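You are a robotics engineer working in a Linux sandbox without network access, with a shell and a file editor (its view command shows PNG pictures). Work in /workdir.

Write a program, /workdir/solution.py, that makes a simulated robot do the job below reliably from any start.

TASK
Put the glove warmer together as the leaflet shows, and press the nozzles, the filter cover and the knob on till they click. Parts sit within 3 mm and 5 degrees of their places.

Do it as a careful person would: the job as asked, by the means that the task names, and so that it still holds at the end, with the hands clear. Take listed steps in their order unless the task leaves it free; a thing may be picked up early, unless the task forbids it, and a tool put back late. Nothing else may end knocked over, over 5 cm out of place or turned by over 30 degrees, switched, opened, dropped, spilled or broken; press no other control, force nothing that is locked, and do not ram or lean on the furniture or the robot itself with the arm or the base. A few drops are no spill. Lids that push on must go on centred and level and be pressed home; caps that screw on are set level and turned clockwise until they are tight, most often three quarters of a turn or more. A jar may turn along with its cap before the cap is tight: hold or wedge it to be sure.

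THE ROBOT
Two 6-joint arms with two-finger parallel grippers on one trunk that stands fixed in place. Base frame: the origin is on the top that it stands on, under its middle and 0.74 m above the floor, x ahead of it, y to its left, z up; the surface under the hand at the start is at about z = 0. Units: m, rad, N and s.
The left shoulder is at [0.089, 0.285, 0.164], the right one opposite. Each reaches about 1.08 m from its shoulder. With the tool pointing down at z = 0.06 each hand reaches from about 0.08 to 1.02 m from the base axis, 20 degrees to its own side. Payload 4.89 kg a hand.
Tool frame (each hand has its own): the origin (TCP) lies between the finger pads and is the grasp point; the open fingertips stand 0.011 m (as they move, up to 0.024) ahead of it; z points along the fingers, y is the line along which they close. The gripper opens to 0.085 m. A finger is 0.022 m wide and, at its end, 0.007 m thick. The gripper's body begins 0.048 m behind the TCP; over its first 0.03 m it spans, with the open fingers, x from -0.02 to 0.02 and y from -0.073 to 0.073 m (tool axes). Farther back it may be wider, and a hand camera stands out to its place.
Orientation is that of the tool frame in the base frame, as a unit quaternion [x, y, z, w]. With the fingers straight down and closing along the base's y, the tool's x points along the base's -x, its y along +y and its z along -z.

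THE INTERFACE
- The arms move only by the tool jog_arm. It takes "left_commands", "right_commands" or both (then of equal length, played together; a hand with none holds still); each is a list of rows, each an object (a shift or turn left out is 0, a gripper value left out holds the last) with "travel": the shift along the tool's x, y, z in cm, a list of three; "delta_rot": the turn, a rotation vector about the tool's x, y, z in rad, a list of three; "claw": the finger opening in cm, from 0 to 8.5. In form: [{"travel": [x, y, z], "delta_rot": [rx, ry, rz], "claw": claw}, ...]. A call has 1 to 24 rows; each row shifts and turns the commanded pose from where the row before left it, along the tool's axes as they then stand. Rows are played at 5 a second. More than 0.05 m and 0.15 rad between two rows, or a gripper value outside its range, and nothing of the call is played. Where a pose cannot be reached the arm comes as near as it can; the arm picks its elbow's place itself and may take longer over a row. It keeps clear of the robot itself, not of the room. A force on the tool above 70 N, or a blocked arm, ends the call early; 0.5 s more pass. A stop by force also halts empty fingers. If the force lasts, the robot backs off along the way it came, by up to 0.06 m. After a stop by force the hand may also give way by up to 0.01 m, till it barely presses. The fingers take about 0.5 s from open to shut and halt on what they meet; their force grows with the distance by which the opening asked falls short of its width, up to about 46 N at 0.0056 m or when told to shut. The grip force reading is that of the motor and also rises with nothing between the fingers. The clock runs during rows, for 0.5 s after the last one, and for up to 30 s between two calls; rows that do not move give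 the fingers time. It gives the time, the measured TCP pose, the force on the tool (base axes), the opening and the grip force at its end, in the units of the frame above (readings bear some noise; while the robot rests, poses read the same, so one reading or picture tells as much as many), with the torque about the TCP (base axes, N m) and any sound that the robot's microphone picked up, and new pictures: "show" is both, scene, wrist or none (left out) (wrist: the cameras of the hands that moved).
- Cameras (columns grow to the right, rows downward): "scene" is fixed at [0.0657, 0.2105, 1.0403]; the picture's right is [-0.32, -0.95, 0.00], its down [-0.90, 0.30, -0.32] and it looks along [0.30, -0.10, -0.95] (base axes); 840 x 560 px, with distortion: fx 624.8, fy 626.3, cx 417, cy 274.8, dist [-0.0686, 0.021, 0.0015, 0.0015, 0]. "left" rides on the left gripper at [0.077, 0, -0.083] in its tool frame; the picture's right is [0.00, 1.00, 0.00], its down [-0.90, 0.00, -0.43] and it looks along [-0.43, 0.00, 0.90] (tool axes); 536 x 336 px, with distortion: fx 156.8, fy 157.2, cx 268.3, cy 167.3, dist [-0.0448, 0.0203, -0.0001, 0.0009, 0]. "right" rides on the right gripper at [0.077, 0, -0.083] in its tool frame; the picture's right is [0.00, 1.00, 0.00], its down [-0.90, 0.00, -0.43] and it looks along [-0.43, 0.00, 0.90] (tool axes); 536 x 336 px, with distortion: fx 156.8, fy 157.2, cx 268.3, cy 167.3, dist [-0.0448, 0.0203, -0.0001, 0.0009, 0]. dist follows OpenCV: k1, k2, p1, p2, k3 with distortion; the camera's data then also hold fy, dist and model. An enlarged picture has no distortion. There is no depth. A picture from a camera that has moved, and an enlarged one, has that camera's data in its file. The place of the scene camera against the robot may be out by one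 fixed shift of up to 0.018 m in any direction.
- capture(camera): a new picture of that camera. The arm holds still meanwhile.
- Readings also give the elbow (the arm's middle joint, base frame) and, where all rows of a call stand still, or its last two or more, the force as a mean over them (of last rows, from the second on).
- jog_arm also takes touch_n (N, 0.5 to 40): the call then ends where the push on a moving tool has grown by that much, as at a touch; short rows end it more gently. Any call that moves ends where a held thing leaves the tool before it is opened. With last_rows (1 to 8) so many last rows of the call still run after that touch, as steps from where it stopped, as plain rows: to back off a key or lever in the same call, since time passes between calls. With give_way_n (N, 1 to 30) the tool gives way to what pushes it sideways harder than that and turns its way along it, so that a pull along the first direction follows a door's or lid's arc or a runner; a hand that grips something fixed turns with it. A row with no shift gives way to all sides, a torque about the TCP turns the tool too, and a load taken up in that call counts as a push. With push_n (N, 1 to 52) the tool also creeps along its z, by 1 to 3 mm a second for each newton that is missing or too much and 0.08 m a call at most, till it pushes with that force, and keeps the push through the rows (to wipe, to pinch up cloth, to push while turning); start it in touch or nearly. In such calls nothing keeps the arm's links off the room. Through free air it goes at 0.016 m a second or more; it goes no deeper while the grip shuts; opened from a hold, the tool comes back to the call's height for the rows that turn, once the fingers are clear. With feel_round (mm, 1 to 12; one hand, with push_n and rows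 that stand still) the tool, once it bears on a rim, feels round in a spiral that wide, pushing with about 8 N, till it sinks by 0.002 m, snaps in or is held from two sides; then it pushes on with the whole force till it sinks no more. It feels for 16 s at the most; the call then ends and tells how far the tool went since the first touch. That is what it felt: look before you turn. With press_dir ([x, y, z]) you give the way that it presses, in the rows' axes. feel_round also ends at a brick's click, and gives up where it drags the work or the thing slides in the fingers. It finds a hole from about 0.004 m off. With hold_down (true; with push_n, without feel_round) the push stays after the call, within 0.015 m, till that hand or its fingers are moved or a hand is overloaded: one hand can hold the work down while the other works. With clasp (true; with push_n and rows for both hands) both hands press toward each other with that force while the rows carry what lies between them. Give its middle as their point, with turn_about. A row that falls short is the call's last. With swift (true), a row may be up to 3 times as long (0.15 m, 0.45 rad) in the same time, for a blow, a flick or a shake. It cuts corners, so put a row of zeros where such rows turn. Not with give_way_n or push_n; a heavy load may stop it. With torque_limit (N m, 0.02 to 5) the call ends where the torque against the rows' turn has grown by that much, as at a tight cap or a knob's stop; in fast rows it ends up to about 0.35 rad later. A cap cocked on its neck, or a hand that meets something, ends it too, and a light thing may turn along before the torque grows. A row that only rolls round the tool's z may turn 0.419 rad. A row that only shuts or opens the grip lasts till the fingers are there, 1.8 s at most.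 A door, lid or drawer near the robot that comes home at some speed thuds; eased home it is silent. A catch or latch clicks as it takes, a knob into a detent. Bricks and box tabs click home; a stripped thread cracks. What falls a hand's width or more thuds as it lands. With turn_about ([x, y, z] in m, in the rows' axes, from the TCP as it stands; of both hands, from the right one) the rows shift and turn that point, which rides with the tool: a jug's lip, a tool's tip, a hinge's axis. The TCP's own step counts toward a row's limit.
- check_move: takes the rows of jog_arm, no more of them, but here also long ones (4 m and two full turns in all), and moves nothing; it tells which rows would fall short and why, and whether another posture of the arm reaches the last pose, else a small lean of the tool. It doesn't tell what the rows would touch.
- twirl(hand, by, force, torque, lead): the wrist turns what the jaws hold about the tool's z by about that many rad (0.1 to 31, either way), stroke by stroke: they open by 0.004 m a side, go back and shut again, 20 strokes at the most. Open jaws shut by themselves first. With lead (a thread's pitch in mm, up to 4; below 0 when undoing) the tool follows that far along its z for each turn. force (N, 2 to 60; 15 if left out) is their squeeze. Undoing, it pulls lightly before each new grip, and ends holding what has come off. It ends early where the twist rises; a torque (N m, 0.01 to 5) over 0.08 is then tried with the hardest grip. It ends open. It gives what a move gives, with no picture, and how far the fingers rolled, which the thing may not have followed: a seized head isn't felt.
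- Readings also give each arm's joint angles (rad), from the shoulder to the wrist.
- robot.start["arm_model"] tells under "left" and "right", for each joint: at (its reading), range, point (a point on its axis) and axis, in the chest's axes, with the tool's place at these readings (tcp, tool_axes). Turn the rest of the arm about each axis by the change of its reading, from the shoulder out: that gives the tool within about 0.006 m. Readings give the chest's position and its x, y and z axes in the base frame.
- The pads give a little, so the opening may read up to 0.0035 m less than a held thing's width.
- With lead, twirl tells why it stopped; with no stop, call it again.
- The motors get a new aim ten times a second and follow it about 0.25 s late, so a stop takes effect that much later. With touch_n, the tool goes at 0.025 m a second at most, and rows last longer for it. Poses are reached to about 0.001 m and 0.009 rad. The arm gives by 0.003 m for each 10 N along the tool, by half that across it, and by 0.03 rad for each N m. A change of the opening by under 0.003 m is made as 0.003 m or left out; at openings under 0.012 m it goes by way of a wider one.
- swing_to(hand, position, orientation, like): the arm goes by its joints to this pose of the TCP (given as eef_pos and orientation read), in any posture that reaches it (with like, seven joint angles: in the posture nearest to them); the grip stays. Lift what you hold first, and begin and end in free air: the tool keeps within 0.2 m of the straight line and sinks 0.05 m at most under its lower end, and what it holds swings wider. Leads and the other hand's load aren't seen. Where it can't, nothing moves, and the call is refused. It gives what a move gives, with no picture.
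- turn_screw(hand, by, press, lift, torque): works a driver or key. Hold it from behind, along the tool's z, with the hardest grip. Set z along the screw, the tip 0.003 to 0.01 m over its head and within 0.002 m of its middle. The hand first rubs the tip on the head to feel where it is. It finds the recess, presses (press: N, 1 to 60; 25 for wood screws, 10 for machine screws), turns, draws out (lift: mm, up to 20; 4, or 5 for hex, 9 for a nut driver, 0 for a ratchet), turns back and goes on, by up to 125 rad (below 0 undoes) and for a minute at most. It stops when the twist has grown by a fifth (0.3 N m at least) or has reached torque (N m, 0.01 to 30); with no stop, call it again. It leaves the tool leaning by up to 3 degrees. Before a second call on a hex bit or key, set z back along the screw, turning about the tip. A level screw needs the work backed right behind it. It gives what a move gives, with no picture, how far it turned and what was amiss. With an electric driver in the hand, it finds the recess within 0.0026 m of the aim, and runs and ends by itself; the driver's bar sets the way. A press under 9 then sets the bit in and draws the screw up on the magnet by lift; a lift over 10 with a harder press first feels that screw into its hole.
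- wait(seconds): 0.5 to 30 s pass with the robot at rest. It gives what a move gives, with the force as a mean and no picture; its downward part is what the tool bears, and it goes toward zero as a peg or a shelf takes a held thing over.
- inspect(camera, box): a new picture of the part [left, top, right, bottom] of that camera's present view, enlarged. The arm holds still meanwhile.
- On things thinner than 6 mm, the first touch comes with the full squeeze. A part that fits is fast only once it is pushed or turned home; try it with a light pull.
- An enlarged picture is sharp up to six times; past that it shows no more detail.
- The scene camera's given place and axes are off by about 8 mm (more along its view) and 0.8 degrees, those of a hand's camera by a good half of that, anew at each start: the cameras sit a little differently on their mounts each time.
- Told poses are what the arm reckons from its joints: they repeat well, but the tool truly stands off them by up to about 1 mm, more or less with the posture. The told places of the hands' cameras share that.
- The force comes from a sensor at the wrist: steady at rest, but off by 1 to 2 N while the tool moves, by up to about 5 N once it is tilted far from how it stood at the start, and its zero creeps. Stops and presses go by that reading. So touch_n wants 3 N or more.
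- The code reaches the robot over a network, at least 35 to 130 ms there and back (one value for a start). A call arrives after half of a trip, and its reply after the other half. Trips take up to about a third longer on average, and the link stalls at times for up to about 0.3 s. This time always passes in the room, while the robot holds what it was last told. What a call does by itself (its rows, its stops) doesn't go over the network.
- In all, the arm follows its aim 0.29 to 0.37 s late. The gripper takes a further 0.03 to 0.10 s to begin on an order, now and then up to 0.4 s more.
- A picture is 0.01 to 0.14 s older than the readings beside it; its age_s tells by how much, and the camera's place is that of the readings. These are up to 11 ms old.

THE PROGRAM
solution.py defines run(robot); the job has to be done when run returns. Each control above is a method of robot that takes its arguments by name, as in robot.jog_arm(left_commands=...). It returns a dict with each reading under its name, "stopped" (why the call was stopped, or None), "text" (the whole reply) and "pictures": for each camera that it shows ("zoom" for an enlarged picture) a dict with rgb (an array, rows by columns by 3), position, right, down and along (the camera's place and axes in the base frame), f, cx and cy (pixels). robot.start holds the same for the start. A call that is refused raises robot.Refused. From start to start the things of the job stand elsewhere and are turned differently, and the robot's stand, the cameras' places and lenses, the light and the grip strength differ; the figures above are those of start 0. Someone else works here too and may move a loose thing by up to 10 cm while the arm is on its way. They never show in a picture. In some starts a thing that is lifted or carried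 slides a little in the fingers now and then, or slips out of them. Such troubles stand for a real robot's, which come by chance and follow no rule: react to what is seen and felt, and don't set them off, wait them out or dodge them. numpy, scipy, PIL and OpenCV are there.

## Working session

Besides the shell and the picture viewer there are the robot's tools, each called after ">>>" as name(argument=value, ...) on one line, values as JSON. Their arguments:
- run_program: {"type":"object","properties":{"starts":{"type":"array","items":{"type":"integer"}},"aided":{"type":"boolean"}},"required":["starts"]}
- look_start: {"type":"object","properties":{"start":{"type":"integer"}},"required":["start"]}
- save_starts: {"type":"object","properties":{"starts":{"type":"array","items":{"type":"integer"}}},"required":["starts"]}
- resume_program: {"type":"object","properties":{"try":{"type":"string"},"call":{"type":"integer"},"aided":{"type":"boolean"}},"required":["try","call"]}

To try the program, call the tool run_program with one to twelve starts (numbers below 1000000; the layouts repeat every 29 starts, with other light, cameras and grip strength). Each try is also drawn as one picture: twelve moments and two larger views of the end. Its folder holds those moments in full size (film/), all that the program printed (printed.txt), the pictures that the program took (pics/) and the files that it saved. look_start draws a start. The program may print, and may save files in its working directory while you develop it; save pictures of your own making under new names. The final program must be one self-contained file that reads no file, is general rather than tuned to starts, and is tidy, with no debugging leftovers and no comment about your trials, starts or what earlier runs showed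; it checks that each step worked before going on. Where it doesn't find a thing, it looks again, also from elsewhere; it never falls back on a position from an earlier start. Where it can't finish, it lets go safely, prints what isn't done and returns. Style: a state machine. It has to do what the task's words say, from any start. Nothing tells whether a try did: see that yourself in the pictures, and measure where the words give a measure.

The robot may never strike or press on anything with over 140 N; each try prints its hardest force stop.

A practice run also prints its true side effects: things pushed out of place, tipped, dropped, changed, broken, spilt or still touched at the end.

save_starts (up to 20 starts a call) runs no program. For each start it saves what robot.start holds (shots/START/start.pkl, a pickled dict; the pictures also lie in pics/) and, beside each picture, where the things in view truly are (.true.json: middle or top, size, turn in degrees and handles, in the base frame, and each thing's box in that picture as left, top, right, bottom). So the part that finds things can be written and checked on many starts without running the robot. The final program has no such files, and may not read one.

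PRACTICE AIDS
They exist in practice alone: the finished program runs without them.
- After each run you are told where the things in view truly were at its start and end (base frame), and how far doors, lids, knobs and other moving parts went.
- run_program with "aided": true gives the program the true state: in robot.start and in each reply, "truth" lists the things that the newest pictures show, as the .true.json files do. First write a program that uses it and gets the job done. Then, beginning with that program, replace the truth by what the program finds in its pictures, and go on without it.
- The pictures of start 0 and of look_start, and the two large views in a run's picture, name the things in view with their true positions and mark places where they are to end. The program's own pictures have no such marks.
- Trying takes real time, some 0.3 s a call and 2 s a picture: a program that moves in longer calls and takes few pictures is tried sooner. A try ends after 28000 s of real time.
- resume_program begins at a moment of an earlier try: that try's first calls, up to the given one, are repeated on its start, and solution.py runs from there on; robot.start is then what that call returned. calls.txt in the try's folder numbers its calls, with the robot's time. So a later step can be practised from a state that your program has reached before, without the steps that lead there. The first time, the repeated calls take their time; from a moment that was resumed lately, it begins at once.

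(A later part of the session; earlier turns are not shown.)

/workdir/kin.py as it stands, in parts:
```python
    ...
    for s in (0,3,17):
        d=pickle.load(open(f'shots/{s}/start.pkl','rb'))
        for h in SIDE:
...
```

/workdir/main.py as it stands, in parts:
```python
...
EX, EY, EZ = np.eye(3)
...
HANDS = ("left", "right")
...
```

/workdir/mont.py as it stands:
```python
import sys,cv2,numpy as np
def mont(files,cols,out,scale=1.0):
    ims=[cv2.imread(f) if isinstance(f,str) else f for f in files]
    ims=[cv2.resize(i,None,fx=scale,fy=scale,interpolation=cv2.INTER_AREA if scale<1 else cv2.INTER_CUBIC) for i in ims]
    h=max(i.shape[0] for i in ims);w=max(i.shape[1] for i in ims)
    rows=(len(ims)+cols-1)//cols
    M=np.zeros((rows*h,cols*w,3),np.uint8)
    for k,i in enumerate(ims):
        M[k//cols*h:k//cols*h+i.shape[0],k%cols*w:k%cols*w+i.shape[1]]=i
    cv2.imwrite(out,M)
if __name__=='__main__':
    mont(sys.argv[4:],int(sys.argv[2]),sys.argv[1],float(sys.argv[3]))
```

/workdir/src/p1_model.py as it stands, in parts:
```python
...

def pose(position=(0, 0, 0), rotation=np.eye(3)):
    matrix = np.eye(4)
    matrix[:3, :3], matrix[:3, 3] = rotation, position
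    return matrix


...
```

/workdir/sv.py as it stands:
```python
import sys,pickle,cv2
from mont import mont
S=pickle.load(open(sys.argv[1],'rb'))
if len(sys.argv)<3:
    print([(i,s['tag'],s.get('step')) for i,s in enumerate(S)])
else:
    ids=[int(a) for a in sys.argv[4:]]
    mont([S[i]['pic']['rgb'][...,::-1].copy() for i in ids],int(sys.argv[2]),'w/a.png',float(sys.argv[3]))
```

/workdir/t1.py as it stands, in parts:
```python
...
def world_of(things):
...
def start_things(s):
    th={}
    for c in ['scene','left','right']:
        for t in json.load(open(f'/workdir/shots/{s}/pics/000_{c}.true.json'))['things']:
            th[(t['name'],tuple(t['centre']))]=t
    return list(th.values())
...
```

>>> run_program(starts=[0,1,2,3,5,6], aided=true)

```text
start 0: the program ran to its end; ended at 112 s after 76 calls; force stops 0; side effects: none; picture: runs/013_start0/film.png
truly, at the start (base frame, m): warmer base middle [0.329, 0.164, 0.04], turned -93.0 degrees; short tube middle [0.241, 0.386, 0.056], turned -88.0 degrees; long tube middle [0.439, 0.394, 0.083], turned -88.0 degrees; long tube middle [0.373, 0.391, 0.083], turned -88.0 degrees; short tube middle [0.307, 0.388, 0.056], turned -88.0 degrees; air filter middle [0.187, 0.486, 0.014], turned -85.0 degrees; drip tray middle [0.393, -0.062, 0.01], turned -87.0 degrees; nozzle middle [0.265, -0.175, 0.024], turned -75.0 degrees; nozzle middle [0.139, 0.015, 0.03], turned -97.0 degrees; nozzle middle [0.22, -0.084, 0.03], turned -106.0 degrees; nozzle middle [0.318, -0.071, 0.024], turned -110.0 degrees; filter cover middle [0.34, 0.491, 0.01], turned -85.0 degrees; timer knob middle [0.455, -0.206, 0.01], turned -117.0 degrees; leaflet middle [0.574, 0.064, 0.133], turned -96.0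 degrees; tube holder middle [0.34, 0.39, 0.011], turned -88.0 degrees
truly, at the end (base frame, m): warmer base middle [0.329, 0.164, 0.04], turned -93.0 degrees; long tube middle [0.439, 0.394, 0.083], turned -88.0 degrees; long tube middle [0.373, 0.391, 0.083], turned -88.0 degrees; short tube middle [0.307, 0.388, 0.056], turned -88.0 degrees; drip tray middle [0.393, -0.062, 0.01], turned -87.0 degrees; nozzle middle [0.265, -0.175, 0.024], turned -75.0 degrees; nozzle middle [0.139, 0.015, 0.03], turned -97.0 degrees; nozzle middle [0.22, -0.084, 0.03], turned -106.0 degrees; nozzle middle [0.318, -0.071, 0.024], turned -110.0 degrees; filter cover middle [0.298, 0.266, 0.079], turned -134.0 degrees; timer knob middle [0.288, 0.058, 0.067], turned -86.0 degrees; leaflet middle [0.574, 0.064, 0.133], turned -96.0 degrees; tube holder middle [0.34, 0.39, 0.011], turned -88.0 degrees
6 t 65.8
  gap 0.0316 45.4 [ 0.35 -0.04  0.55]
  in hand off [-1.8 -0.   0.3] 0 0.0316
   touch [-0.8 -1.6  7.3] [ 0.  -0.2 -0.5] [-0.03, -0.02, -0.01] 0.0316
   touch2 [-0.8 -1.5  7.3] [ 0.6 -0.  -0.7] [-0.11, 0.03, -0.01] 0.0316
   press [-0.9 -1.2  4.3] [ 2.3 -1.4  1.2] [-0.13, -0.07, 0.0] 0.0316
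  top press
   >> 104.5 None snap
   press [-1.1  1.  16.6] [-3.8 -5.5 18.1] [-0.16, 0.09, 0.02] 0.0
  placed [0.     0.0006] [0.057, 0.077] 0 -86.0
Traceback (most recent call last):
  File "/workdir/aided.py", line 137, in run
    try: j.run()
         ~~~~~^^
  File "/workdir/aided.py", line 133, in run
    for st in STEPS: s.step(st)
                     ~~~~~~^^^^
  File "/workdir/aided.py", line 72, in step
    cost,h,lean,hp,hs,fp,fs=s.plan(part,step)
                            ~~~~~~^^^^^^^^^^^
  File "/workdir/aided.py", line 52, in plan
    return min(best)
ValueError: min() iterable argument is empty

left [0.7007 0.4213 0.4182] 0.0853
[]
right [0.2868 0.0583 0.1305] 0.0605
[]

start 1: the program ran to its end; ended at 360 s after 251 calls; force stops 0; side effects: none; picture: runs/013_start1/film.png
truly, at the start (base frame, m): warmer base middle [0.256, 0.141, 0.04], turned -82.0 degrees; short tube middle [0.224, 0.37, 0.056], turned -85.0 degrees; long tube middle [0.421, 0.388, 0.083], turned -85.0 degrees; long tube middle [0.355, 0.382, 0.083], turned -85.0 degrees; short tube middle [0.29, 0.376, 0.056], turned -85.0 degrees; air filter middle [0.288, 0.517, 0.014], turned -91.0 degrees; drip tray middle [0.393, -0.094, 0.01], turned -93.0 degrees; nozzle middle [0.216, -0.074, 0.03], turned -90.0 degrees; nozzle middle [0.321, -0.165, 0.03], turned -75.0 degrees; nozzle middle [0.309, -0.064, 0.024], turned -93.0 degrees; filter cover middle [0.384, 0.51, 0.01], turned -106.0 degrees; timer knob middle [0.404, -0.223, 0.01], turned -90.0 degrees; leaflet middle [0.57, 0.043, 0.133], turned -84.0 degrees; leaflet middle [0.851, 0.15, 0.133], turned 90.0 degrees; clamp bar middle [1.015, 0.45, 0.012], turned 90.0 degrees
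truly, at the end (base frame, m): warmer base middle [0.256, 0.141, 0.04], turned -82.0 degrees; short tube middle [0.282, 0.257, 0.105], turned -62.0 degrees; long tube middle [0.302, 0.11, 0.132], turned -132.0 degrees; long tube middle [0.291, 0.183, 0.132], turned -132.0 degrees; short tube middle [0.312, 0.037, 0.105], turned -150.0 degrees; drip tray middle [0.22, 0.13, 0.068], turned -82.0 degrees; nozzle middle [0.312, 0.037, 0.164], turned -122.0 degrees; nozzle middle [0.302, 0.111, 0.225], turned -62.0 degrees; nozzle middle [0.291, 0.183, 0.225], turned -42.0 degrees; nozzle middle [0.282, 0.257, 0.164], turned -22.0 degrees; filter cover middle [0.206, 0.235, 0.079], turned -162.0 degrees; timer knob middle [0.235, 0.029, 0.067], turned -32.0 degrees
  0. 210. 230.] 0.012 0.007 t 258.8
  gap 0.0376 42.4 [-0.31  0.21  1.5 ]
  in hand off [ 0.6 -0.4  2. ] 1 0.0376
   touch [-0.2  0.5  8.3] [ 0.1  0.4 -0.3] [-0.14, 0.02, 0.01] 0.0376
   >> 284.2 None snap
   press [0.4 0.1 0.3] [-1.5  1.  20.1] [-0.03, 0.09, 0.0] 0.0376
  placed [-0.0009  0.0004] [0.195, 0.255] 0 -62.0
teal nozzle left [ 10. 240. 300.] 0.008 0.006 t 288.6
  gap 0.0376 43.2 [0.54 0.61 1.97]
  in hand off [-0.  -0.4  0.6] 0 0.0376
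   touch [0.1 0.4 8.2] [-0.2 -0.6 -0.1] [-0.01, -0.02, 0.02] 0.0376
   >> 314.7 None snap
   press [1.  0.  0.3] [-2.5  0.1 20.6] [-0.12, 0.16, 0.02] 0.0376
  placed [-0.0003  0.0009] [0.14, 0.188] 0 -22.0
teal nozzle right [ 10. 280. 240.] 0.008 0.006 t 319.1
  gap 0.0372 42.9 [0.09 0.01 0.89]
  in hand off [-2.2 -0.5  0.8] 0 0.0372
   touch [-0.6 -0.6  8.2] [-0.4 -0.3  0.2] [-0.05, -0.05, 0.0] 0.0372
   >> 350.5 None snap
   press [-0.1 -0.3 -0.5] [-0.2 -2.5 27.6] [-0.14, -0.02, 0.0] 0.0372
  placed [-0.0002 -0.    ] [0.14, 0.188] 0 -122.0

start 2: the program ran to its end; ended at 368 s after 242 calls; force stops 0; side effects: none; picture: runs/013_start2/film.png
truly, at the start (base frame, m): warmer base middle [0.241, 0.165, 0.04], turned -82.0 degrees; short tube middle [0.217, 0.392, 0.056], turned -91.0 degrees; long tube middle [0.415, 0.388, 0.083], turned -91.0 degrees; long tube middle [0.349, 0.389, 0.083], turned -91.0 degrees; short tube middle [0.283, 0.39, 0.056], turned -91.0 degrees; air filter middle [0.202, 0.467, 0.014], turned -89.0 degrees; drip tray middle [0.412, -0.046, 0.01], turned -88.0 degrees; nozzle middle [0.229, -0.07, 0.024], turned -91.0 degrees; nozzle middle [0.316, -0.188, 0.03], turned -88.0 degrees; nozzle middle [0.301, -0.067, 0.024], turned -119.0 degrees; filter cover middle [0.444, 0.499, 0.01], turned -89.0 degrees; timer knob middle [0.422, -0.175, 0.01], turned -111.0 degrees; leaflet middle [0.583, 0.198, 0.133], turned -87.0 degrees; tube holder middle [0.316, 0.39, 0.011], turned -91.0 degrees
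truly, at the end (base frame, m): warmer base middle [0.241, 0.165, 0.04], turned -82.0 degrees; short tube middle [0.267, 0.281, 0.105], turned -50.0 degrees; long tube middle [0.286, 0.133, 0.132], turned -141.0 degrees; long tube middle [0.276, 0.207, 0.132], turned -133.0 degrees; short tube middle [0.297, 0.061, 0.105], turned -113.0 degrees; air filter middle [0.192, 0.258, 0.069], turned -162.0 degrees; drip tray middle [0.205, 0.152, 0.065], turned -82.0 degrees; nozzle middle [0.297, 0.061, 0.164], turned -81.0 degrees; nozzle middle [0.286, 0.133, 0.225], turned -52.0 degrees; nozzle middle [0.276, 0.207, 0.225], turned -51.0 degrees; nozzle middle [0.266, 0.28, 0.165], turned -65.0 degrees; filter cover middle [0.192, 0.259, 0.079], turned -132.0 degrees; timer knob middle [0.22, 0.053, 0.067], turned -72.0 degrees; leaflet middle [0.583, 0.198, 0.133], turned -87.0 degrees
01]
  in hand off [-1.4  0.7  1.1] 0 0.0381
   touch [-1.2 -0.5  9.6] [0.6 0.3 0.3] [-0.14, 0.01, 0.02] 0.0381
   touch2 [-0.8 -0.8  9.1] [0.4 0.1 0.2] [-0.08, -0.03, 0.01] 0.0381
   >> 279.9 None snap
   press [-0.6 -0.4  2.3] [ 0.2 -1.9 24.2] [-0.08, 0.02, 0.01] 0.0381
  placed [ 0.001  -0.0009] [0.195, 0.256] 1 -52.0
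teal nozzle left [ 10. 280. 300.] 0.008 0.006 t 284.6
  gap 0.0371 40.9 [ 0.3  -0.2   1.11]
  in hand off [ 1.6 -0.3 -0.9] 3 0.0376
   touch [0.5 0.5 7.5] [-0.4 -0.2  0.6] [0.02, 0.01, 0.01] 0.0376
   >> 322.0 None snap
   press [1.  0.2 0.2] [-2.7 -0.2 22.7] [-0.06, 0.2, 0.0] 0.0376
  placed [ 0.0006 -0.0002] [0.14, 0.19] 3 -65.0
teal nozzle right [  0. 320. 320.] 0.008 0.007 t 326.5
  gap 0.0376 40.2 [-0.15  0.39  0.84]
  in hand off [-1.3 -0.4  0.4] 0 0.0376
   touch [-1.4  0.3  8.6] [ 0.3 -0.5 -0.2] [-0.01, 0.12, 0.01] 0.0376
   >> 358.6 None snap
   press [-0.5  0.1  0. ] [-1.7 -3.8 28.1] [-0.23, 0.07, 0.01] 0.0376
  placed [-0.0002 -0.    ] [0.14, 0.188] 0 -81.0

start 3: the program ran to its end; ended at 373 s after 249 calls; force stops 0; side effects: none; picture: runs/013_start3/film.png
truly, at the start (base frame, m): warmer base middle [0.239, 0.141, 0.04], turned -104.0 degrees; short tube middle [0.219, 0.365, 0.056], turned -87.0 degrees; long tube middle [0.416, 0.375, 0.083], turned -87.0 degrees; long tube middle [0.35, 0.372, 0.083], turned -87.0 degrees; short tube middle [0.285, 0.369, 0.056], turned -87.0 degrees; air filter middle [0.215, 0.467, 0.014], turned -70.0 degrees; drip tray middle [0.416, 0.001, 0.01], turned -81.0 degrees; nozzle middle [0.362, -0.131, 0.024], turned -96.0 degrees; nozzle middle [0.241, -0.088, 0.03], turned -79.0 degrees; nozzle middle [0.424, -0.124, 0.03], turned -73.0 degrees; nozzle middle [0.299, -0.109, 0.024], turned -95.0 degrees; filter cover middle [0.335, 0.509, 0.01], turned -95.0 degrees; timer knob middle [0.461, -0.193, 0.01], turned -129.0 degrees; leaflet middle [0.594, 0.167, 0.133], turned -91.0 degrees; tube holder middle [0.317, 0.37, 0.011], turned -87.0 degrees; leaflet middle [0.851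, 0.15, 0.133], turned 90.0 degrees
truly, at the end (base frame, m): warmer base middle [0.239, 0.141, 0.04], turned -104.0 degrees; short tube middle [0.306, 0.239, 0.105], turned -84.0 degrees; long tube middle [0.27, 0.095, 0.132], turned -135.0 degrees; long tube middle [0.288, 0.167, 0.132], turned -133.0 degrees; short tube middle [0.253, 0.024, 0.105], turned -154.0 degrees; drip tray middle [0.201, 0.142, 0.065], turned -104.0 degrees; nozzle middle [0.306, 0.239, 0.164], turned -104.0 degrees; nozzle middle [0.27, 0.095, 0.225], turned -84.0 degrees; nozzle middle [0.288, 0.167, 0.225], turned -54.0 degrees; nozzle middle [0.253, 0.024, 0.164], turned -84.0 degrees; filter cover middle [0.229, 0.247, 0.079], turned -155.0 degrees; timer knob middle [0.179, 0.045, 0.067], turned -70.0 degrees; leaflet middle [0.594, 0.167, 0.133], turned -91.0 degrees
. 210. 230.] 0.012 0.007 t 267.9
  gap 0.0374 42.4 [0.1  0.46 0.62]
  in hand off [0.7 0.  2.5] 0 0.0374
   touch [ 0.  -0.1  7.2] [-0.3 -0.4  0.5] [0.01, -0.09, 0.02] 0.0374
   >> 292.3 None snap
   press [ 0.3 -0.3  0.2] [-1.2  0.8 17.6] [0.04, -0.03, 0.03] 0.0374
  placed [0.0001 0.0002] [0.195, 0.256] 1 -84.0
teal nozzle left [  0. 220. 220.] 0.008 0.007 t 296.6
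  gap 0.0374 42.2 [-0.69 -0.42  0.64]
  in hand off [ 0.4 -0.3  1.5] 0 0.0374
   touch [-1.1 -0.3  8.7] [-0.3  0.4 -0. ] [-0.04, -0.1, 0.0] 0.0374
   >> 328.9 None snap
   press [-0.6 -0.2  1.7] [-1.2  0.2 17.3] [0.06, 0.02, 0.01] 0.0374
  placed [-0.0003  0.0003] [0.14, 0.189] 1 -104.0
teal nozzle right [  0. 300. 320.] 0.008 0.007 t 333.2
  gap 0.0374 42.9 [ 1.22 -0.43  0.6 ]
  in hand off [-1.4  0.2  0.9] 0 0.0374
   touch [ 0.  -0.7  8. ] [-0.1  0.5 -0.4] [0.03, 0.08, 0.0] 0.0374
   >> 363.7 None snap
   press [ 0.3 -0.3  0.9] [-2.6 -3.8 20.8] [-0.09, 0.13, 0.02] 0.0374
  placed [-0.0009  0.0009] [0.14, 0.188] 0 -84.0

start 5: the program ran to its end; ended at 375 s after 248 calls; force stops 0; side effects: none; picture: runs/013_start5/film.png
truly, at the start (base frame, m): warmer base middle [0.276, 0.152, 0.04], turned -88.0 degrees; short tube middle [0.176, 0.38, 0.056], turned -87.0 degrees; long tube middle [0.374, 0.389, 0.083], turned -87.0 degrees; long tube middle [0.308, 0.386, 0.083], turned -87.0 degrees; short tube middle [0.242, 0.383, 0.056], turned -87.0 degrees; air filter middle [0.204, 0.513, 0.014], turned -69.0 degrees; drip tray middle [0.433, 0.029, 0.01], turned -102.0 degrees; nozzle middle [0.253, -0.147, 0.024], turned -121.0 degrees; nozzle middle [0.124, 0.029, 0.03], turned -70.0 degrees; nozzle middle [0.205, -0.075, 0.03], turned -92.0 degrees; nozzle middle [0.315, -0.081, 0.024], turned -68.0 degrees; filter cover middle [0.343, 0.489, 0.01], turned -109.0 degrees; timer knob middle [0.326, -0.198, 0.01], turned -120.0 degrees; leaflet middle [0.598, 0.177, 0.133], turned -89.0 degrees; leaflet middle [0.851, 0.15, 0.133], turned 90.0 degrees; tube holder middle [0.275, 0.385, 0.011], turned -87.0 degrees
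truly, at the end (base frame, m): warmer base middle [0.276, 0.152, 0.04], turned -88.0 degrees; short tube middle [0.313, 0.264, 0.105], turned -28.0 degrees; long tube middle [0.318, 0.117, 0.132], turned -138.0 degrees; long tube middle [0.316, 0.19, 0.132], turned -139.0 degrees; short tube middle [0.321, 0.042, 0.105], turned -147.0 degrees; air filter middle [0.236, 0.25, 0.069], turned -148.0 degrees; drip tray middle [0.239, 0.142, 0.065], turned -88.0 degrees; nozzle middle [0.321, 0.042, 0.165], turned -107.0 degrees; nozzle middle [0.318, 0.117, 0.225], turned -39.0 degrees; nozzle middle [0.316, 0.19, 0.226], turned -48.0 degrees; nozzle middle [0.313, 0.264, 0.165], turned -17.0 degrees; filter cover middle [0.236, 0.25, 0.079], turned -158.0 degrees; timer knob middle [0.244, 0.043, 0.067], turned -90.0 degrees; leaflet middle [0.598, 0.177, 0.133], turned -89.0 degrees
1  0.   0.1] [-0.07, -0.01, 0.01] 0.038
   touch2 [0.5 0.  7.6] [ 0.3 -0.4 -0.7] [-0.04, 0.01, 0.01] 0.038
   >> 303.6 None snap
   press [ 1.  -0.1  1.4] [-1.5  0.6 19.1] [-0.09, 0.11, 0.02] 0.038
  placed [-0.0006 -0.0002] [0.195, 0.255] 1 -39.0
teal nozzle left [ 10. 230. 300.] 0.008 0.006 t 307.9
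  gap 0.038 48.2 [-0.63 -0.3   0.68]
  in hand off [-0.5 -0.   1. ] 0 0.038
   touch [-0.3 -0.2  7.4] [-0.2  0.4  0.1] [-0.04, -0.03, 0.02] 0.038
   >> 332.2 None snap
   press [ 0.7 -0.1  1.7] [-2.1  0.1 12.3] [0.02, 0.03, 0.03] 0.038
  placed [ 0.0004 -0.0001] [0.141, 0.189] 0 -17.0
teal nozzle right [  0. 340. 320.] 0.008 0.007 t 336.3
  gap 0.038 48.4 [-0.48  0.88 -0.13]
  in hand off [-0.3  0.4  1.6] 0 0.038
   touch [-2.4  0.9  9.7] [ 0.2 -0.1  0.1] [-0.09, -0.11, 0.05] 0.038
   touch2 [-1.5  0.9  8.4] [ 0.5 -0.5  0.3] [-0.16, -0.17, 0.01] 0.038
   >> 366.0 None snap
   press [-0.9  1.2  3.1] [ 0.2 -1.8 18.9] [-0.2, -0.22, 0.02] 0.038
  placed [0.0005 0.0001] [0.14, 0.189] 1 -107.0

start 6: the program ran to its end; ended at 366 s after 240 calls; force stops 0; side effects: none; picture: runs/013_start6/film.png
truly, at the start (base frame, m): warmer base middle [0.272, 0.158, 0.04], turned -79.0 degrees; short tube middle [0.201, 0.38, 0.056], turned -87.0 degrees; long tube middle [0.398, 0.39, 0.083], turned -87.0 degrees; long tube middle [0.332, 0.387, 0.083], turned -87.0 degrees; short tube middle [0.266, 0.384, 0.056], turned -87.0 degrees; drip tray middle [0.422, -0.048, 0.01], turned -89.0 degrees; nozzle middle [0.125, -0.149, 0.024], turned -95.0 degrees; nozzle middle [0.218, -0.076, 0.03], turned -85.0 degrees; nozzle middle [0.342, -0.166, 0.03], turned -64.0 degrees; nozzle middle [0.321, -0.093, 0.024], turned -74.0 degrees; filter cover middle [0.404, 0.506, 0.01], turned -96.0 degrees; timer knob middle [0.323, -0.257, 0.01], turned -82.0 degrees; leaflet middle [0.607, 0.111, 0.133], turned -87.0 degrees; leaflet middle [0.851, 0.15, 0.133], turned 90.0 degrees
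truly, at the end (base frame, m): warmer base middle [0.272, 0.158, 0.04], turned -79.0 degrees; short tube middle [0.291, 0.275, 0.105], turned -30.0 degrees; long tube middle [0.319, 0.129, 0.132], turned -129.0 degrees; long tube middle [0.305, 0.202, 0.132], turned -129.0 degrees; short tube middle [0.334, 0.058, 0.105], turned -110.0 degrees; drip tray middle [0.237, 0.143, 0.068], turned -79.0 degrees; nozzle middle [0.334, 0.057, 0.164], turned -119.0 degrees; nozzle middle [0.319, 0.13, 0.225], turned -59.0 degrees; nozzle middle [0.305, 0.202, 0.225], turned -28.0 degrees; nozzle middle [0.291, 0.275, 0.164], turned -19.0 degrees; filter cover middle [0.218, 0.249, 0.079], turned -138.0 degrees; timer knob middle [0.258, 0.045, 0.067], turned -60.0 degrees

  in hand off [-0.4 -0.4  2.5] 0 0.0376
   touch [-0.3 -0.3  7.9] [-0.9  0.2  0.2] [-0.01, -0.16, 0.01] 0.0376
   >> 289.2 None snap
   press [ 0.2 -0.7 -0.2] [-1.4  1.1 23.2] [0.12, -0.05, 0.01] 0.0376
  placed [-0.0005 -0.0002] [0.195, 0.255] 0 -59.0
teal nozzle left [ 10. 240. 300.] 0.008 0.006 t 293.9
  gap 0.0376 43.0 [-0.85 -0.55  0.84]
  in hand off [ 0.5  0.  -0.8] 1 0.0376
   touch [0.9 0.3 6.6] [-0.5  0.5 -0.1] [0.07, -0.18, 0.03] 0.0376
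   >> 319.5 None snap
   press [ 0.9  0.  -0.6] [-1.2  3.1 12.7] [-0.01, -0.11, 0.01] 0.0376
  placed [-0.0002 -0.    ] [0.14, 0.188] 0 -19.0
teal nozzle right [ 10. 280. 240.] 0.008 0.006 t 323.8
  gap 0.0376 42.3 [ 0.9   0.39 -0.25]
  in hand off [-0.2  0.3  1.4] 0 0.0376
   touch [0.2 0.5 9.8] [-0.7 -1.   0. ] [0.05, 0.05, -0.01] 0.0376
   touch2 [0.4 0.9 9.1] [-0.6 -0.8  0. ] [0.03, 0.06, 0.0] 0.0376
   >> 356.4 None snap
   press [0.5 1.2 1.9] [-2.8 -3.3 26. ] [-0.19, 0.28, 0.0] 0.0376
  placed [-0.      0.0006] [0.14, 0.189] 1 -119.0
```

```bash
cd /workdir; sed -i "s/print('\\\\n'\*1500)/print(' '*1500+'.')/" aided.py; tail -1 aided.py; for s in 0 1 2 3 5 6; do echo == $s; grep -v '^$' runs/013_start$s/printed.txt | grep -E 'MOVED|>>|top press|Trouble' | grep -v 'None snap' | cut -c1-160; grep -E 'in hand' runs/013_start$s/printed.txt | sed 's/  in hand off//; s/ 0.0[0-9]*$//' | tr '\n' ' '; echo;  grep -E 'placed' runs/013_start$s/printed.txt | head -8 | sed 's/  placed//; s/ -\?[0-9.]*$//' | tr '\n' ' '; echo; done
```

```text
    print(' '*1500+'.')
== 0
  top press
 [-0.6 -0.2 -0.1] 0  [0.2 0.6 0.2] 0  [-1.8 -0.   0.3] 0 
 [0.0002 0.0003] [0.055, 0.083] 0  [-0.0007 -0.0008] [0.069, 0.089] 0  [0.     0.0006] [0.057, 0.077] 0 
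== 1
MOVED timer knob [ 0.404 -0.223  0.   ] [ 0.379 -0.276  0.   ] 71.4
MOVED timer knob [ 0.379 -0.276  0.   ] [ 0.367 -0.304  0.   ] 73.5
  top press
 [-0.8  0.3  0.1] 0  [ 0.5 -0.6  0.9] 0  [ 0.6 -0.3  0.1] 0  [-2.  -0.4 -1.7] 0  [-1.1  0.2 -1.5] 0  [-0.7  0.4  0.4] 0  [-0.2 -0.5  0.1] 0  [-1.1 -0.1  0.8] 0  [ 0.6 -0.3  0.7] 1  [ 0.6 -0.4  2. ] 1  [-0.  -0.4  0.6] 0  [-2.2 -0.5  0.8] 0 
 [ 0.0006 -0.0001] [0.055, 0.083] 0  [-0.0005 -0.0009] [0.069, 0.089] 0  [-0.     -0.0004] [0.057, 0.077] 0  [-0.0021 -0.0002] [0.055, 0.081] 3  [0.0001 0.0002] [0.055, 0.209] 0  [0.0004 0.0005] [0.055, 0.209] 0  [-0.0002 -0.    ] [0.055, 0.154] 0  [-0.0004 -0.0001] [0.055, 0.154] 0 
== 2
 [-0.   0.2 -0.4] 0  [0.8 0.2 1.6] 0  [ 0.9  0.3 -1. ] 0  [-0.3 -0.4 -0.6] 0  [-1.8 -0.4  0.6] 0  [0.4 0.1 0.5] 0  [0.1 0.  0.7] 0  [-0.3 -0.  -1. ] 0  [-1.3  0.2 -0.6] 0  [-1.4  0.7  1.1] 0  [ 1.6 -0.3 -0.9] 3  [-1.3 -0.4  0.4] 0 
 [ 0.0006 -0.0001] [0.055, 0.083] 0  [-0.0004  0.0001] [0.069, 0.089] 0  [-0.     -0.0004] [0.057, 0.077] 0  [-0.0001 -0.0005] [0.055, 0.075] 0  [-0.     -0.0008] [0.055, 0.209] 0  [ 0.0003 -0.0005] [0.055, 0.209] 0  [-0.0002 -0.    ] [0.055, 0.154] 0  [-0.0003  0.0009] [0.055, 0.154] 0 
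== 3
  top press
 [-0.9 -0.1  1. ] 0  [0.6 0.5 0.8] 0  [-0.3 -0.3 -0.3] 0  [ 0.9 -0.6  1.1] 0  [-0.7  0.   0.6] 0  [-0.7  0.2  0.6] 0  [ 1.9 -0.   1.2] 0  [-1.3 -0.3 -0.6] 0  [0.  0.3 0.5] 0  [0.7 0.  2.5] 0  [ 0.4 -0.3  1.5] 0  [-1.4  0.2  0.9] 0 
 [-0.0017 -0.0011] [0.055, 0.083] 0  [-0.0009  0.0002] [0.069, 0.089] 0  [-0.0003  0.001 ] [0.057, 0.077] 0  [ 0.0002 -0.0001] [0.055, 0.075] 0  [0.0001 0.0002] [0.055, 0.209] 0  [-0.0001  0.0003] [0.055, 0.209] 0  [-0.0006 -0.0001] [0.055, 0.154] 0  [-0.0005  0.0013] [0.055, 0.154] 0 
== 5
  top press
 [-1.3 -0.1  0.6] 0  [-0.9 -0.7  0.6] 0  [-0.4 -0.3 -0.4] 0  [ 0.5 -0.1  0.4] 0  [ 0.5  0.3 -1.5] 0  [-0.5 -0.1  0.8] 0  [-1.  -0.5  0.3] 0  [-0.8 -0.2  0.8] 0  [-0.3 -0.1 -1.2] 1  [-0.7 -0.7  0.8] 0  [-0.5 -0.   1. ] 0  [-0.3  0.4  1.6] 0 
 [ 0.0002 -0.0011] [0.055, 0.083] 0  [ 0.0002 -0.0011] [0.069, 0.089] 0  [0.0008 0.0002] [0.057, 0.077] 0  [ 0.0007 -0.0003] [0.055, 0.075] 0  [-0.0006 -0.0002] [0.055, 0.209] 0  [0.0004 0.0003] [0.055, 0.209] 0  [0.0005 0.0001] [0.055, 0.154] 0  [ 0.0004 -0.0001] [0.055, 0.154] 0 
== 6
MOVED timer knob [ 0.323 -0.257  0.   ] [ 0.3   -0.192  0.   ] 84.6
MOVED timer knob [ 0.3   -0.192  0.   ] [ 0.289 -0.163  0.   ] 87.1
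 [-0.4  0.2 -0.2] 0  [-0.4 -0.4  0.6] 0  [-1.5 -0.3  1. ] 0  [ 1.  -0.1  0.3] 0  [-2.1 -0.2  0.4] 0  [-0.2  0.1 -1.9] 1  [-0.9  0.3 -0.9] 0  [ 1.  -0.2 -0. ] 0  [-0.3 -0.1  3.1] 0  [-0.4 -0.4  2.5] 0  [ 0.5  0.  -0.8] 1  [-0.2  0.3  1.4] 0 
 [-0.0011  0.    ] [0.055, 0.083] 0  [-0.0001 -0.0001] [0.069, 0.089] 0  [0.0003 0.0007] [0.057, 0.077] 0  [ 0.     -0.0002] [0.055, 0.081] 7  [-0.0005 -0.0002] [0.055, 0.209] 0  [ 0.0001 -0.0002] [0.055, 0.209] 0  [-0.      0.0006] [0.055, 0.154] 0  [ 0.0008 -0.0002] [0.055, 0.154] 0 
```

```bash
cd /workdir; for s in 1 2 3 5 6; do echo == $s; grep -v '^$' runs/013_start$s/printed.txt | awk '/^long tube/{exit} {print}' | grep -v -E 'gap|in hand|placed' | cut -c1-70; done
```

```text
== 1
new teal nozzle
air filter left [ 20. 260. 180.] 0.012 0.005 t 11.1
   touch [-0.4  0.1  0.2] [-0.6  0.2  1. ] [-0.18, -0.08, -0.01] 0.045
filter cover left [ 10. 320. 240.] 0.008 0.007 t 35.7
   touch [-0.2  0.5  1.7] [-0.  -0.2  1.8] [-0.18, 0.07, 0.04] 0.0557
   >> 58.7 None snap
   press [-0.4  0.4  0.4] [-4.  -0.2 17. ] [-0.12, 0.13, 0.0] 0.0557
timer knob right [  0. 280. 310.] 0.005 0.006 t 63.0
MOVED timer knob [ 0.404 -0.223  0.   ] [ 0.379 -0.276  0.   ] 71.4
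timer knob right [  0. 270. 310.] 0.005 0.006 t 71.4
MOVED timer knob [ 0.379 -0.276  0.   ] [ 0.367 -0.304  0.   ] 73.5
timer knob right [  0. 270. 320.] 0.005 0.006 t 73.5
   touch [1.4 1.8 8.1] [-0.9 -0.2 -0.4] [-0.01, -0.1, -0.01] 0.0319
   touch2 [0.8 0.8 1.5] [-0.8  0.5  1.1] [-0.04, -0.07, -0.01] 0.0319
   press [ 1.2  1.4 -1.8] [-5.6 -2.7 27.5] [-0.05, 0.13, -0.02] 0.0319
  top press
   >> 114.0 None snap
   press [-0.2  0.6 16.2] [-7.8 -5.9 29.5] [-0.17, 0.16, 0.0] 0.0
drip tray left [ 20. 180. 180.] 0.012 0.006 t 118.7
   touch [-1.2  2.3  6.1] [-0.2 -0.6  1.8] [-0.08, 0.0, 0.0] 0.05
   touch2 [-0.6  1.8  5.8] [-0.8 -0.8  2.2] [0.0, -0.13, -0.04] 0.05
== 2
new orange nozzle
air filter left [ 50. 290. 210.] 0.009 0.006 t 11.1
   touch [ 0.1 -0.2 11.4] [-0.4  0.2  0.5] [0.0, -0.13, -0.1] 0.0456
   touch2 [ 0.1  0.2 -0.1] [ 0.4 -0.1  1.3] [-0.04, -0.07, -0.11] 0.04
filter cover left [ 10. 280. 230.] 0.008 0.007 t 36.7
   touch [ 0.3 -0.1  2.9] [0.4 0.1 1.6] [0.02, 0.0, 0.01] 0.0552
   >> 68.5 None snap
   press [0.6 0.1 1.5] [-2.2  2.8 21.5] [-0.02, 0.09, 0.03] 0.0552
timer knob right [  0. 310. 320.] 0.005 0.006 t 73.4
   touch [-0.4 -0.2  6.1] [-0.7  0.1  0.9] [-0.01, -0.02, 0.0] 0.0317
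   touch2 [-0.2  0.3  0.6] [-0.1 -0.4  2.4] [-0.03, 0.05, 0.01] 0.0317
   >> 101.0 None snap
   press [-0.3  0.1 -0.8] [-5.6 -3.  25. ] [-0.15, 0.08, -0.01] 0.0317
drip tray right [0. 0. 0.] 0.011 0.005 t 105.4
   touch [ 0.2 -0.6 -0.4] [-0.1  0.   1.2] [-0.22, -0.04, -0.03] 0.049
== 3
air filter left [ 40. 250. 220.] 0.012 0.006 t 11.1
   touch [-0.7  1.1  0.7] [-0.5  0.4  1. ] [0.23, 0.03, -0.11] 0.0455
filter cover left [ 10. 270. 220.] 0.008 0.007 t 35.2
   touch [ 0.4 -0.   3.3] [-0.2  0.3 -0.2] [0.06, 0.09, 0.02] 0.056
   touch2 [ 0.4 -0.   1.9] [-0.9  0.5  1.8] [0.02, 0.01, -0.02] 0.056
   >> 68.4 None snap
   press [0.4 0.4 0.4] [-5.   4.8 17. ] [-0.05, 0.31, 0.04] 0.056
timer knob right [  0. 300. 330.] 0.005 0.006 t 72.5
   touch [0.8 0.2 1.1] [-0.3  0.5  1. ] [-0.02, 0.09, 0.02] 0.0315
   press [ 1.2  1.  -2. ] [-2.7 -2.5 28.4] [-0.05, 0.07, 0.02] 0.0311
  top press
   >> 118.6 None snap
   press [-0.7 -0.4 17.1] [ -5.8 -11.5  37.9] [-0.2, 0.17, 0.02] 0.0
drip tray left [ 10. 180. 180.] 0.012 0.006 t 123.3
   touch [ 0.  -1.2  0.8] [-0.9  0.4  0.6] [-0.06, -0.12, -0.02] 0.05
== 5
air filter left [ 50. 230. 170.] 0.01 0.006 t 11.5
   touch [-0.9  0.5  1.3] [ 0.2 -0.4  0.9] [-0.01, 0.13, -0.02] 0.0456
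filter cover left [ 10. 250. 180.] 0.008 0.007 t 41.4
   touch [-0.1  0.3  2.6] [-0.8  0.4  1.8] [0.07, -0.07, -0.02] 0.0556
   >> 79.3 None snap
   press [-0.5  0.6  1.2] [-8.7  5.1 23.4] [0.06, 0.02, 0.02] 0.0556
timer knob right [  0. 320. 320.] 0.005 0.006 t 83.6
   touch [ 0.2 -0.3  6.8] [ 0.1 -0.4  0.5] [0.0, -0.05, 0.02] 0.0316
   touch2 [-0.1 -0.4  0.5] [-0.3 -0.8  1.3] [0.01, -0.09, 0.03] 0.0316
   press [ 0.4  0.2 -2.8] [-0.3 -8.  27.7] [-0.15, 0.0, 0.06] 0.0316
  top press
   >> 129.7 None snap
   press [-0.6  0.5 15.9] [-5.1 -8.1 33.7] [-0.32, 0.15, 0.04] 0.0
drip tray right [0. 0. 0.] 0.009 0.005 t 134.4
   touch [-0.2 -0.4  0.8] [-0.4 -0.3  0.5] [-0.01, -0.08, 0.02] 0.05
== 6
new air filter
air filter left [ 50. 230. 170.] 0.011 0.006 t 11.7
   touch [-0.2  0.2  0.2] [0.2 0.1 1.1] [-0.37, 0.12, 0.2] 0.0456
filter cover left [ 10. 310. 250.] 0.008 0.007 t 45.7
   touch [0.6 0.5 1.8] [0.1 0.3 1.6] [-0.01, -0.02, 0.01] 0.0556
   >> 71.5 None snap
   press [0.  0.5 0.6] [-6.1  2.  16. ] [-0.04, -0.03, -0.01] 0.0556
timer knob right [  0. 270. 310.] 0.005 0.006 t 76.2
MOVED timer knob [ 0.323 -0.257  0.   ] [ 0.3   -0.192  0.   ] 84.6
timer knob right [  0. 280. 310.] 0.005 0.006 t 84.6
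MOVED timer knob [ 0.3   -0.192  0.   ] [ 0.289 -0.163  0.   ] 87.1
timer knob right [  0. 290. 310.] 0.005 0.006 t 87.1
   touch [-1.1 -0.4  9.2] [1.1 0.2 1.2] [-0.06, 0.15, -0.01] 0.0316
   touch2 [-0.3 -0.6  2.2] [0.8 0.5 1.3] [-0.13, 0.12, 0.0] 0.0316
   >> 112.3 None snap
   press [-0.1 -0.7  0.9] [-1.6 -8.7 24.6] [-0.26, 0.22, 0.01] 0.0316
drip tray right [0. 0. 0.] 0.011 0.005 t 116.8
   touch [-1.1  0.8  6.6] [-0.5 -0.4  0.6] [0.03, 0.08, 0.01] 0.05
   touch2 [-1.   0.5  6.6] [-0.3 -0.4  1.2] [0.02, 0.08, 0.01] 0.05
```

```bash
cd /workdir; python3 sv.py runs/013_start2/shots.pkl 3 1 1 3 20 22 23 25 27 28 42 45 47 48
```

```text
(no output)
```

View /workdir/w/a.png

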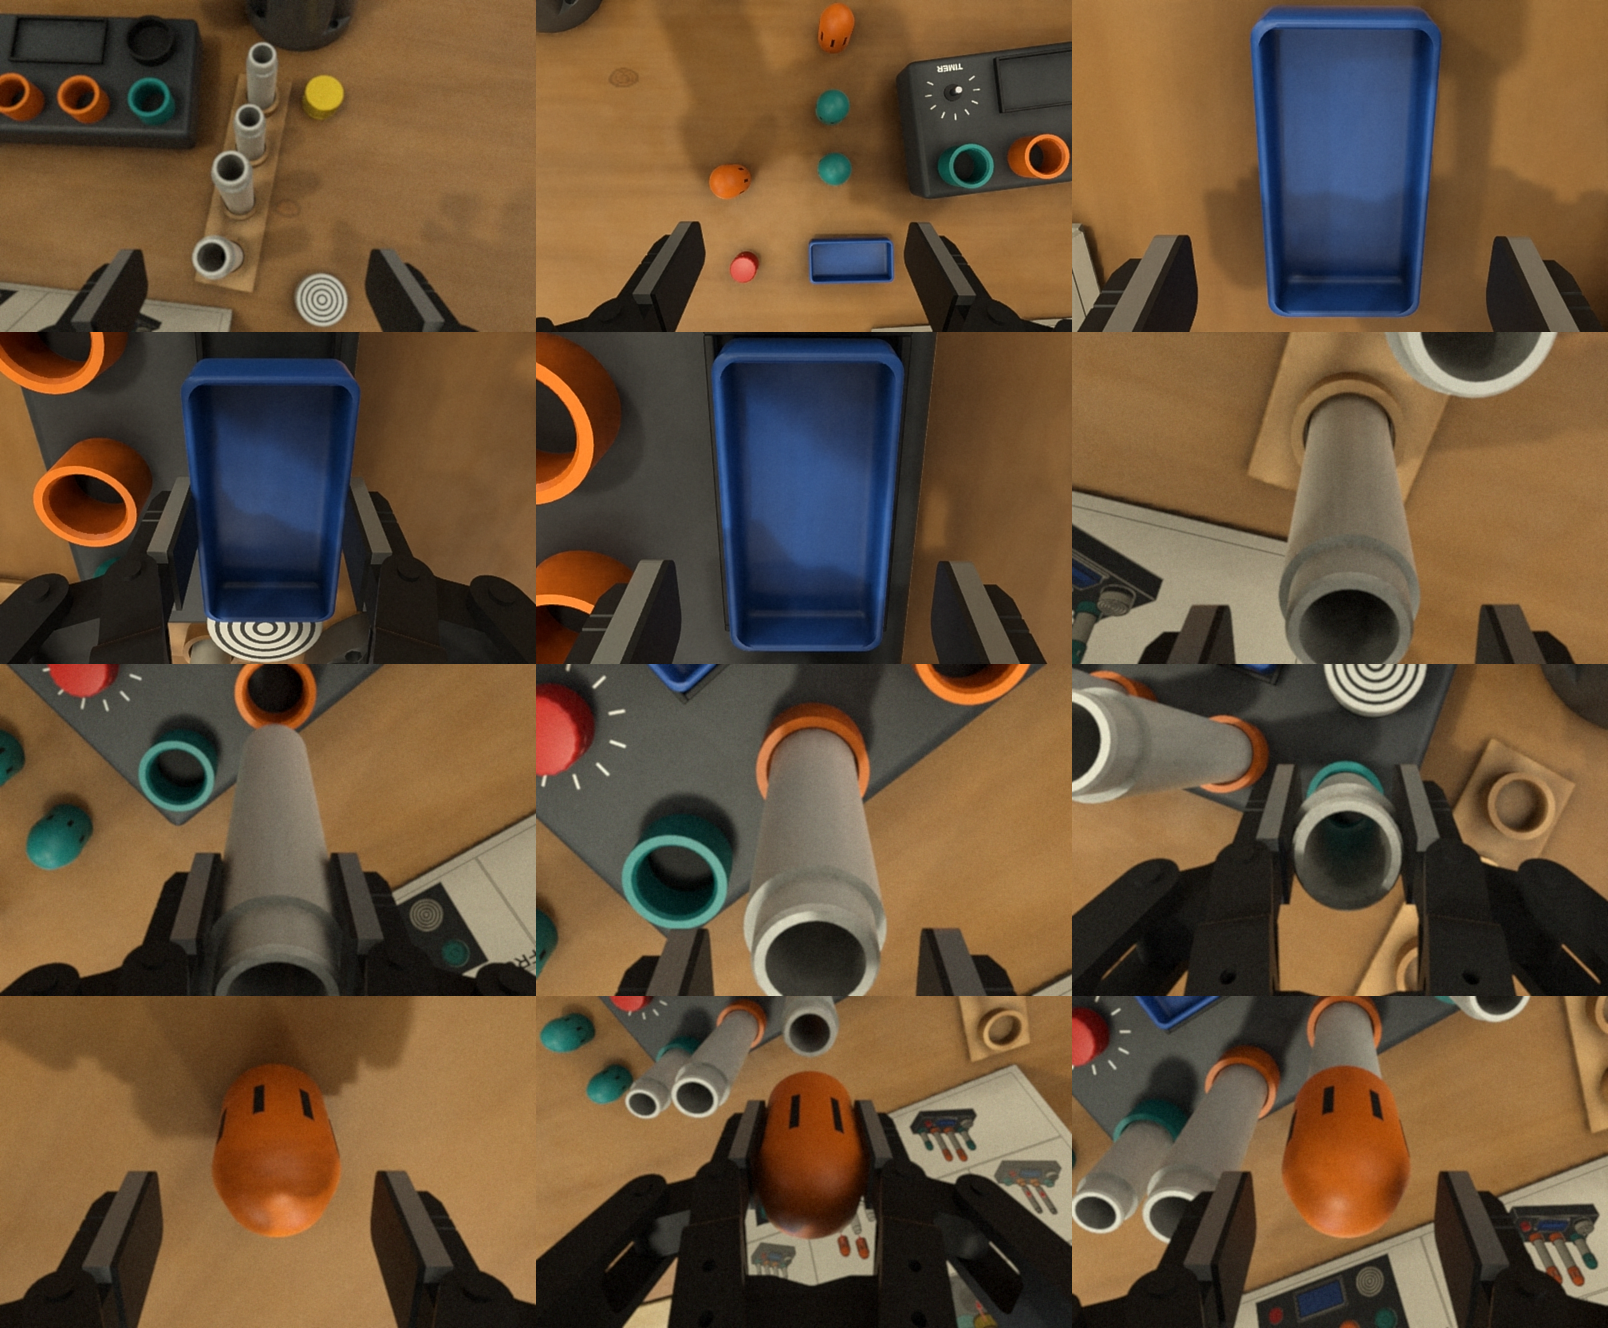

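```bash
cd /workdir; cat > an5.py <<'E'
import pickle,json,glob
from t1 import *
import matplotlib; matplotlib.use('Agg')
import matplotlib.pyplot as plt
def proj(p,P):
    v=(P-p['position'])@np.array([p['right'],p['down'],p['along']]).T; x=v[:,:2]/v[:,2:]
    if p.get('dist') is not None:
        k=p['dist']; r2=(x**2).sum(1,keepdims=True); x=x*(1+k[0]*r2+k[1]*r2**2)
    return x*p['f']+[p['cx'],p['cy']]
fig,ax=plt.subplots(1,2,figsize=(16,8))
col={'yellow':'gold','white':'gray','red':'red','blue':'blue','orange':'darkorange','teal':'teal'}
tabs=[]
for s in range(29):
    st=pickle.load(open(f'shots/{s}/start.pkl','rb')); w=world_of(start_things(s))
    for h in HANDS:
        p=st['pictures'][h]; im=cv2.GaussianBlur(p['rgb'].astype('f4'),(0,0),.7)
        def samp(P):
            u=proj(p,np.atleast_2d(P)).round().astype(int); u=u[(u[:,0]>3)&(u[:,0]<532)&(u[:,1]>3)&(u[:,1]<190)]
            return im[u[:,1],u[:,0]]
        def ch(c): c=np.log(c+8); return np.c_[c[:,0]-c[:,1],c[:,2]-c[:,1]]
        g=np.array([(x,y,0) for x in np.arange(.1,.48,.02) for y in np.arange(-.3,.65,.02)])
        c=samp(g); t=np.median(ch(c),0); tabs.append((*t,np.median(c[:,1])))
        ax[0].plot(*t,'k+')
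        for q in w.parts:
            c=samp(q.middle+.003*EZ)
            if len(c): ax[0].plot(*ch(c).T,'.',c=col[q.kind.colour]); ax[1].plot(*(ch(c)-t).T,'.',c=col[q.kind.colour])
for a in ax: a.grid()
plt.tight_layout();plt.savefig('w/a.png',dpi=80)
print(np.percentile(tabs,[0,10,50,90,100],axis=0).round(2)); print(st['pictures']['left'].keys())
E
python3 an5.py
```

```text
Traceback (most recent call last):
  File "/workdir/an5.py", line 3, in <module>
    import matplotlib; matplotlib.use('Agg')
    ^^^^^^^^^^^^^^^^^
ModuleNotFoundError: No module named 'matplotlib'
```

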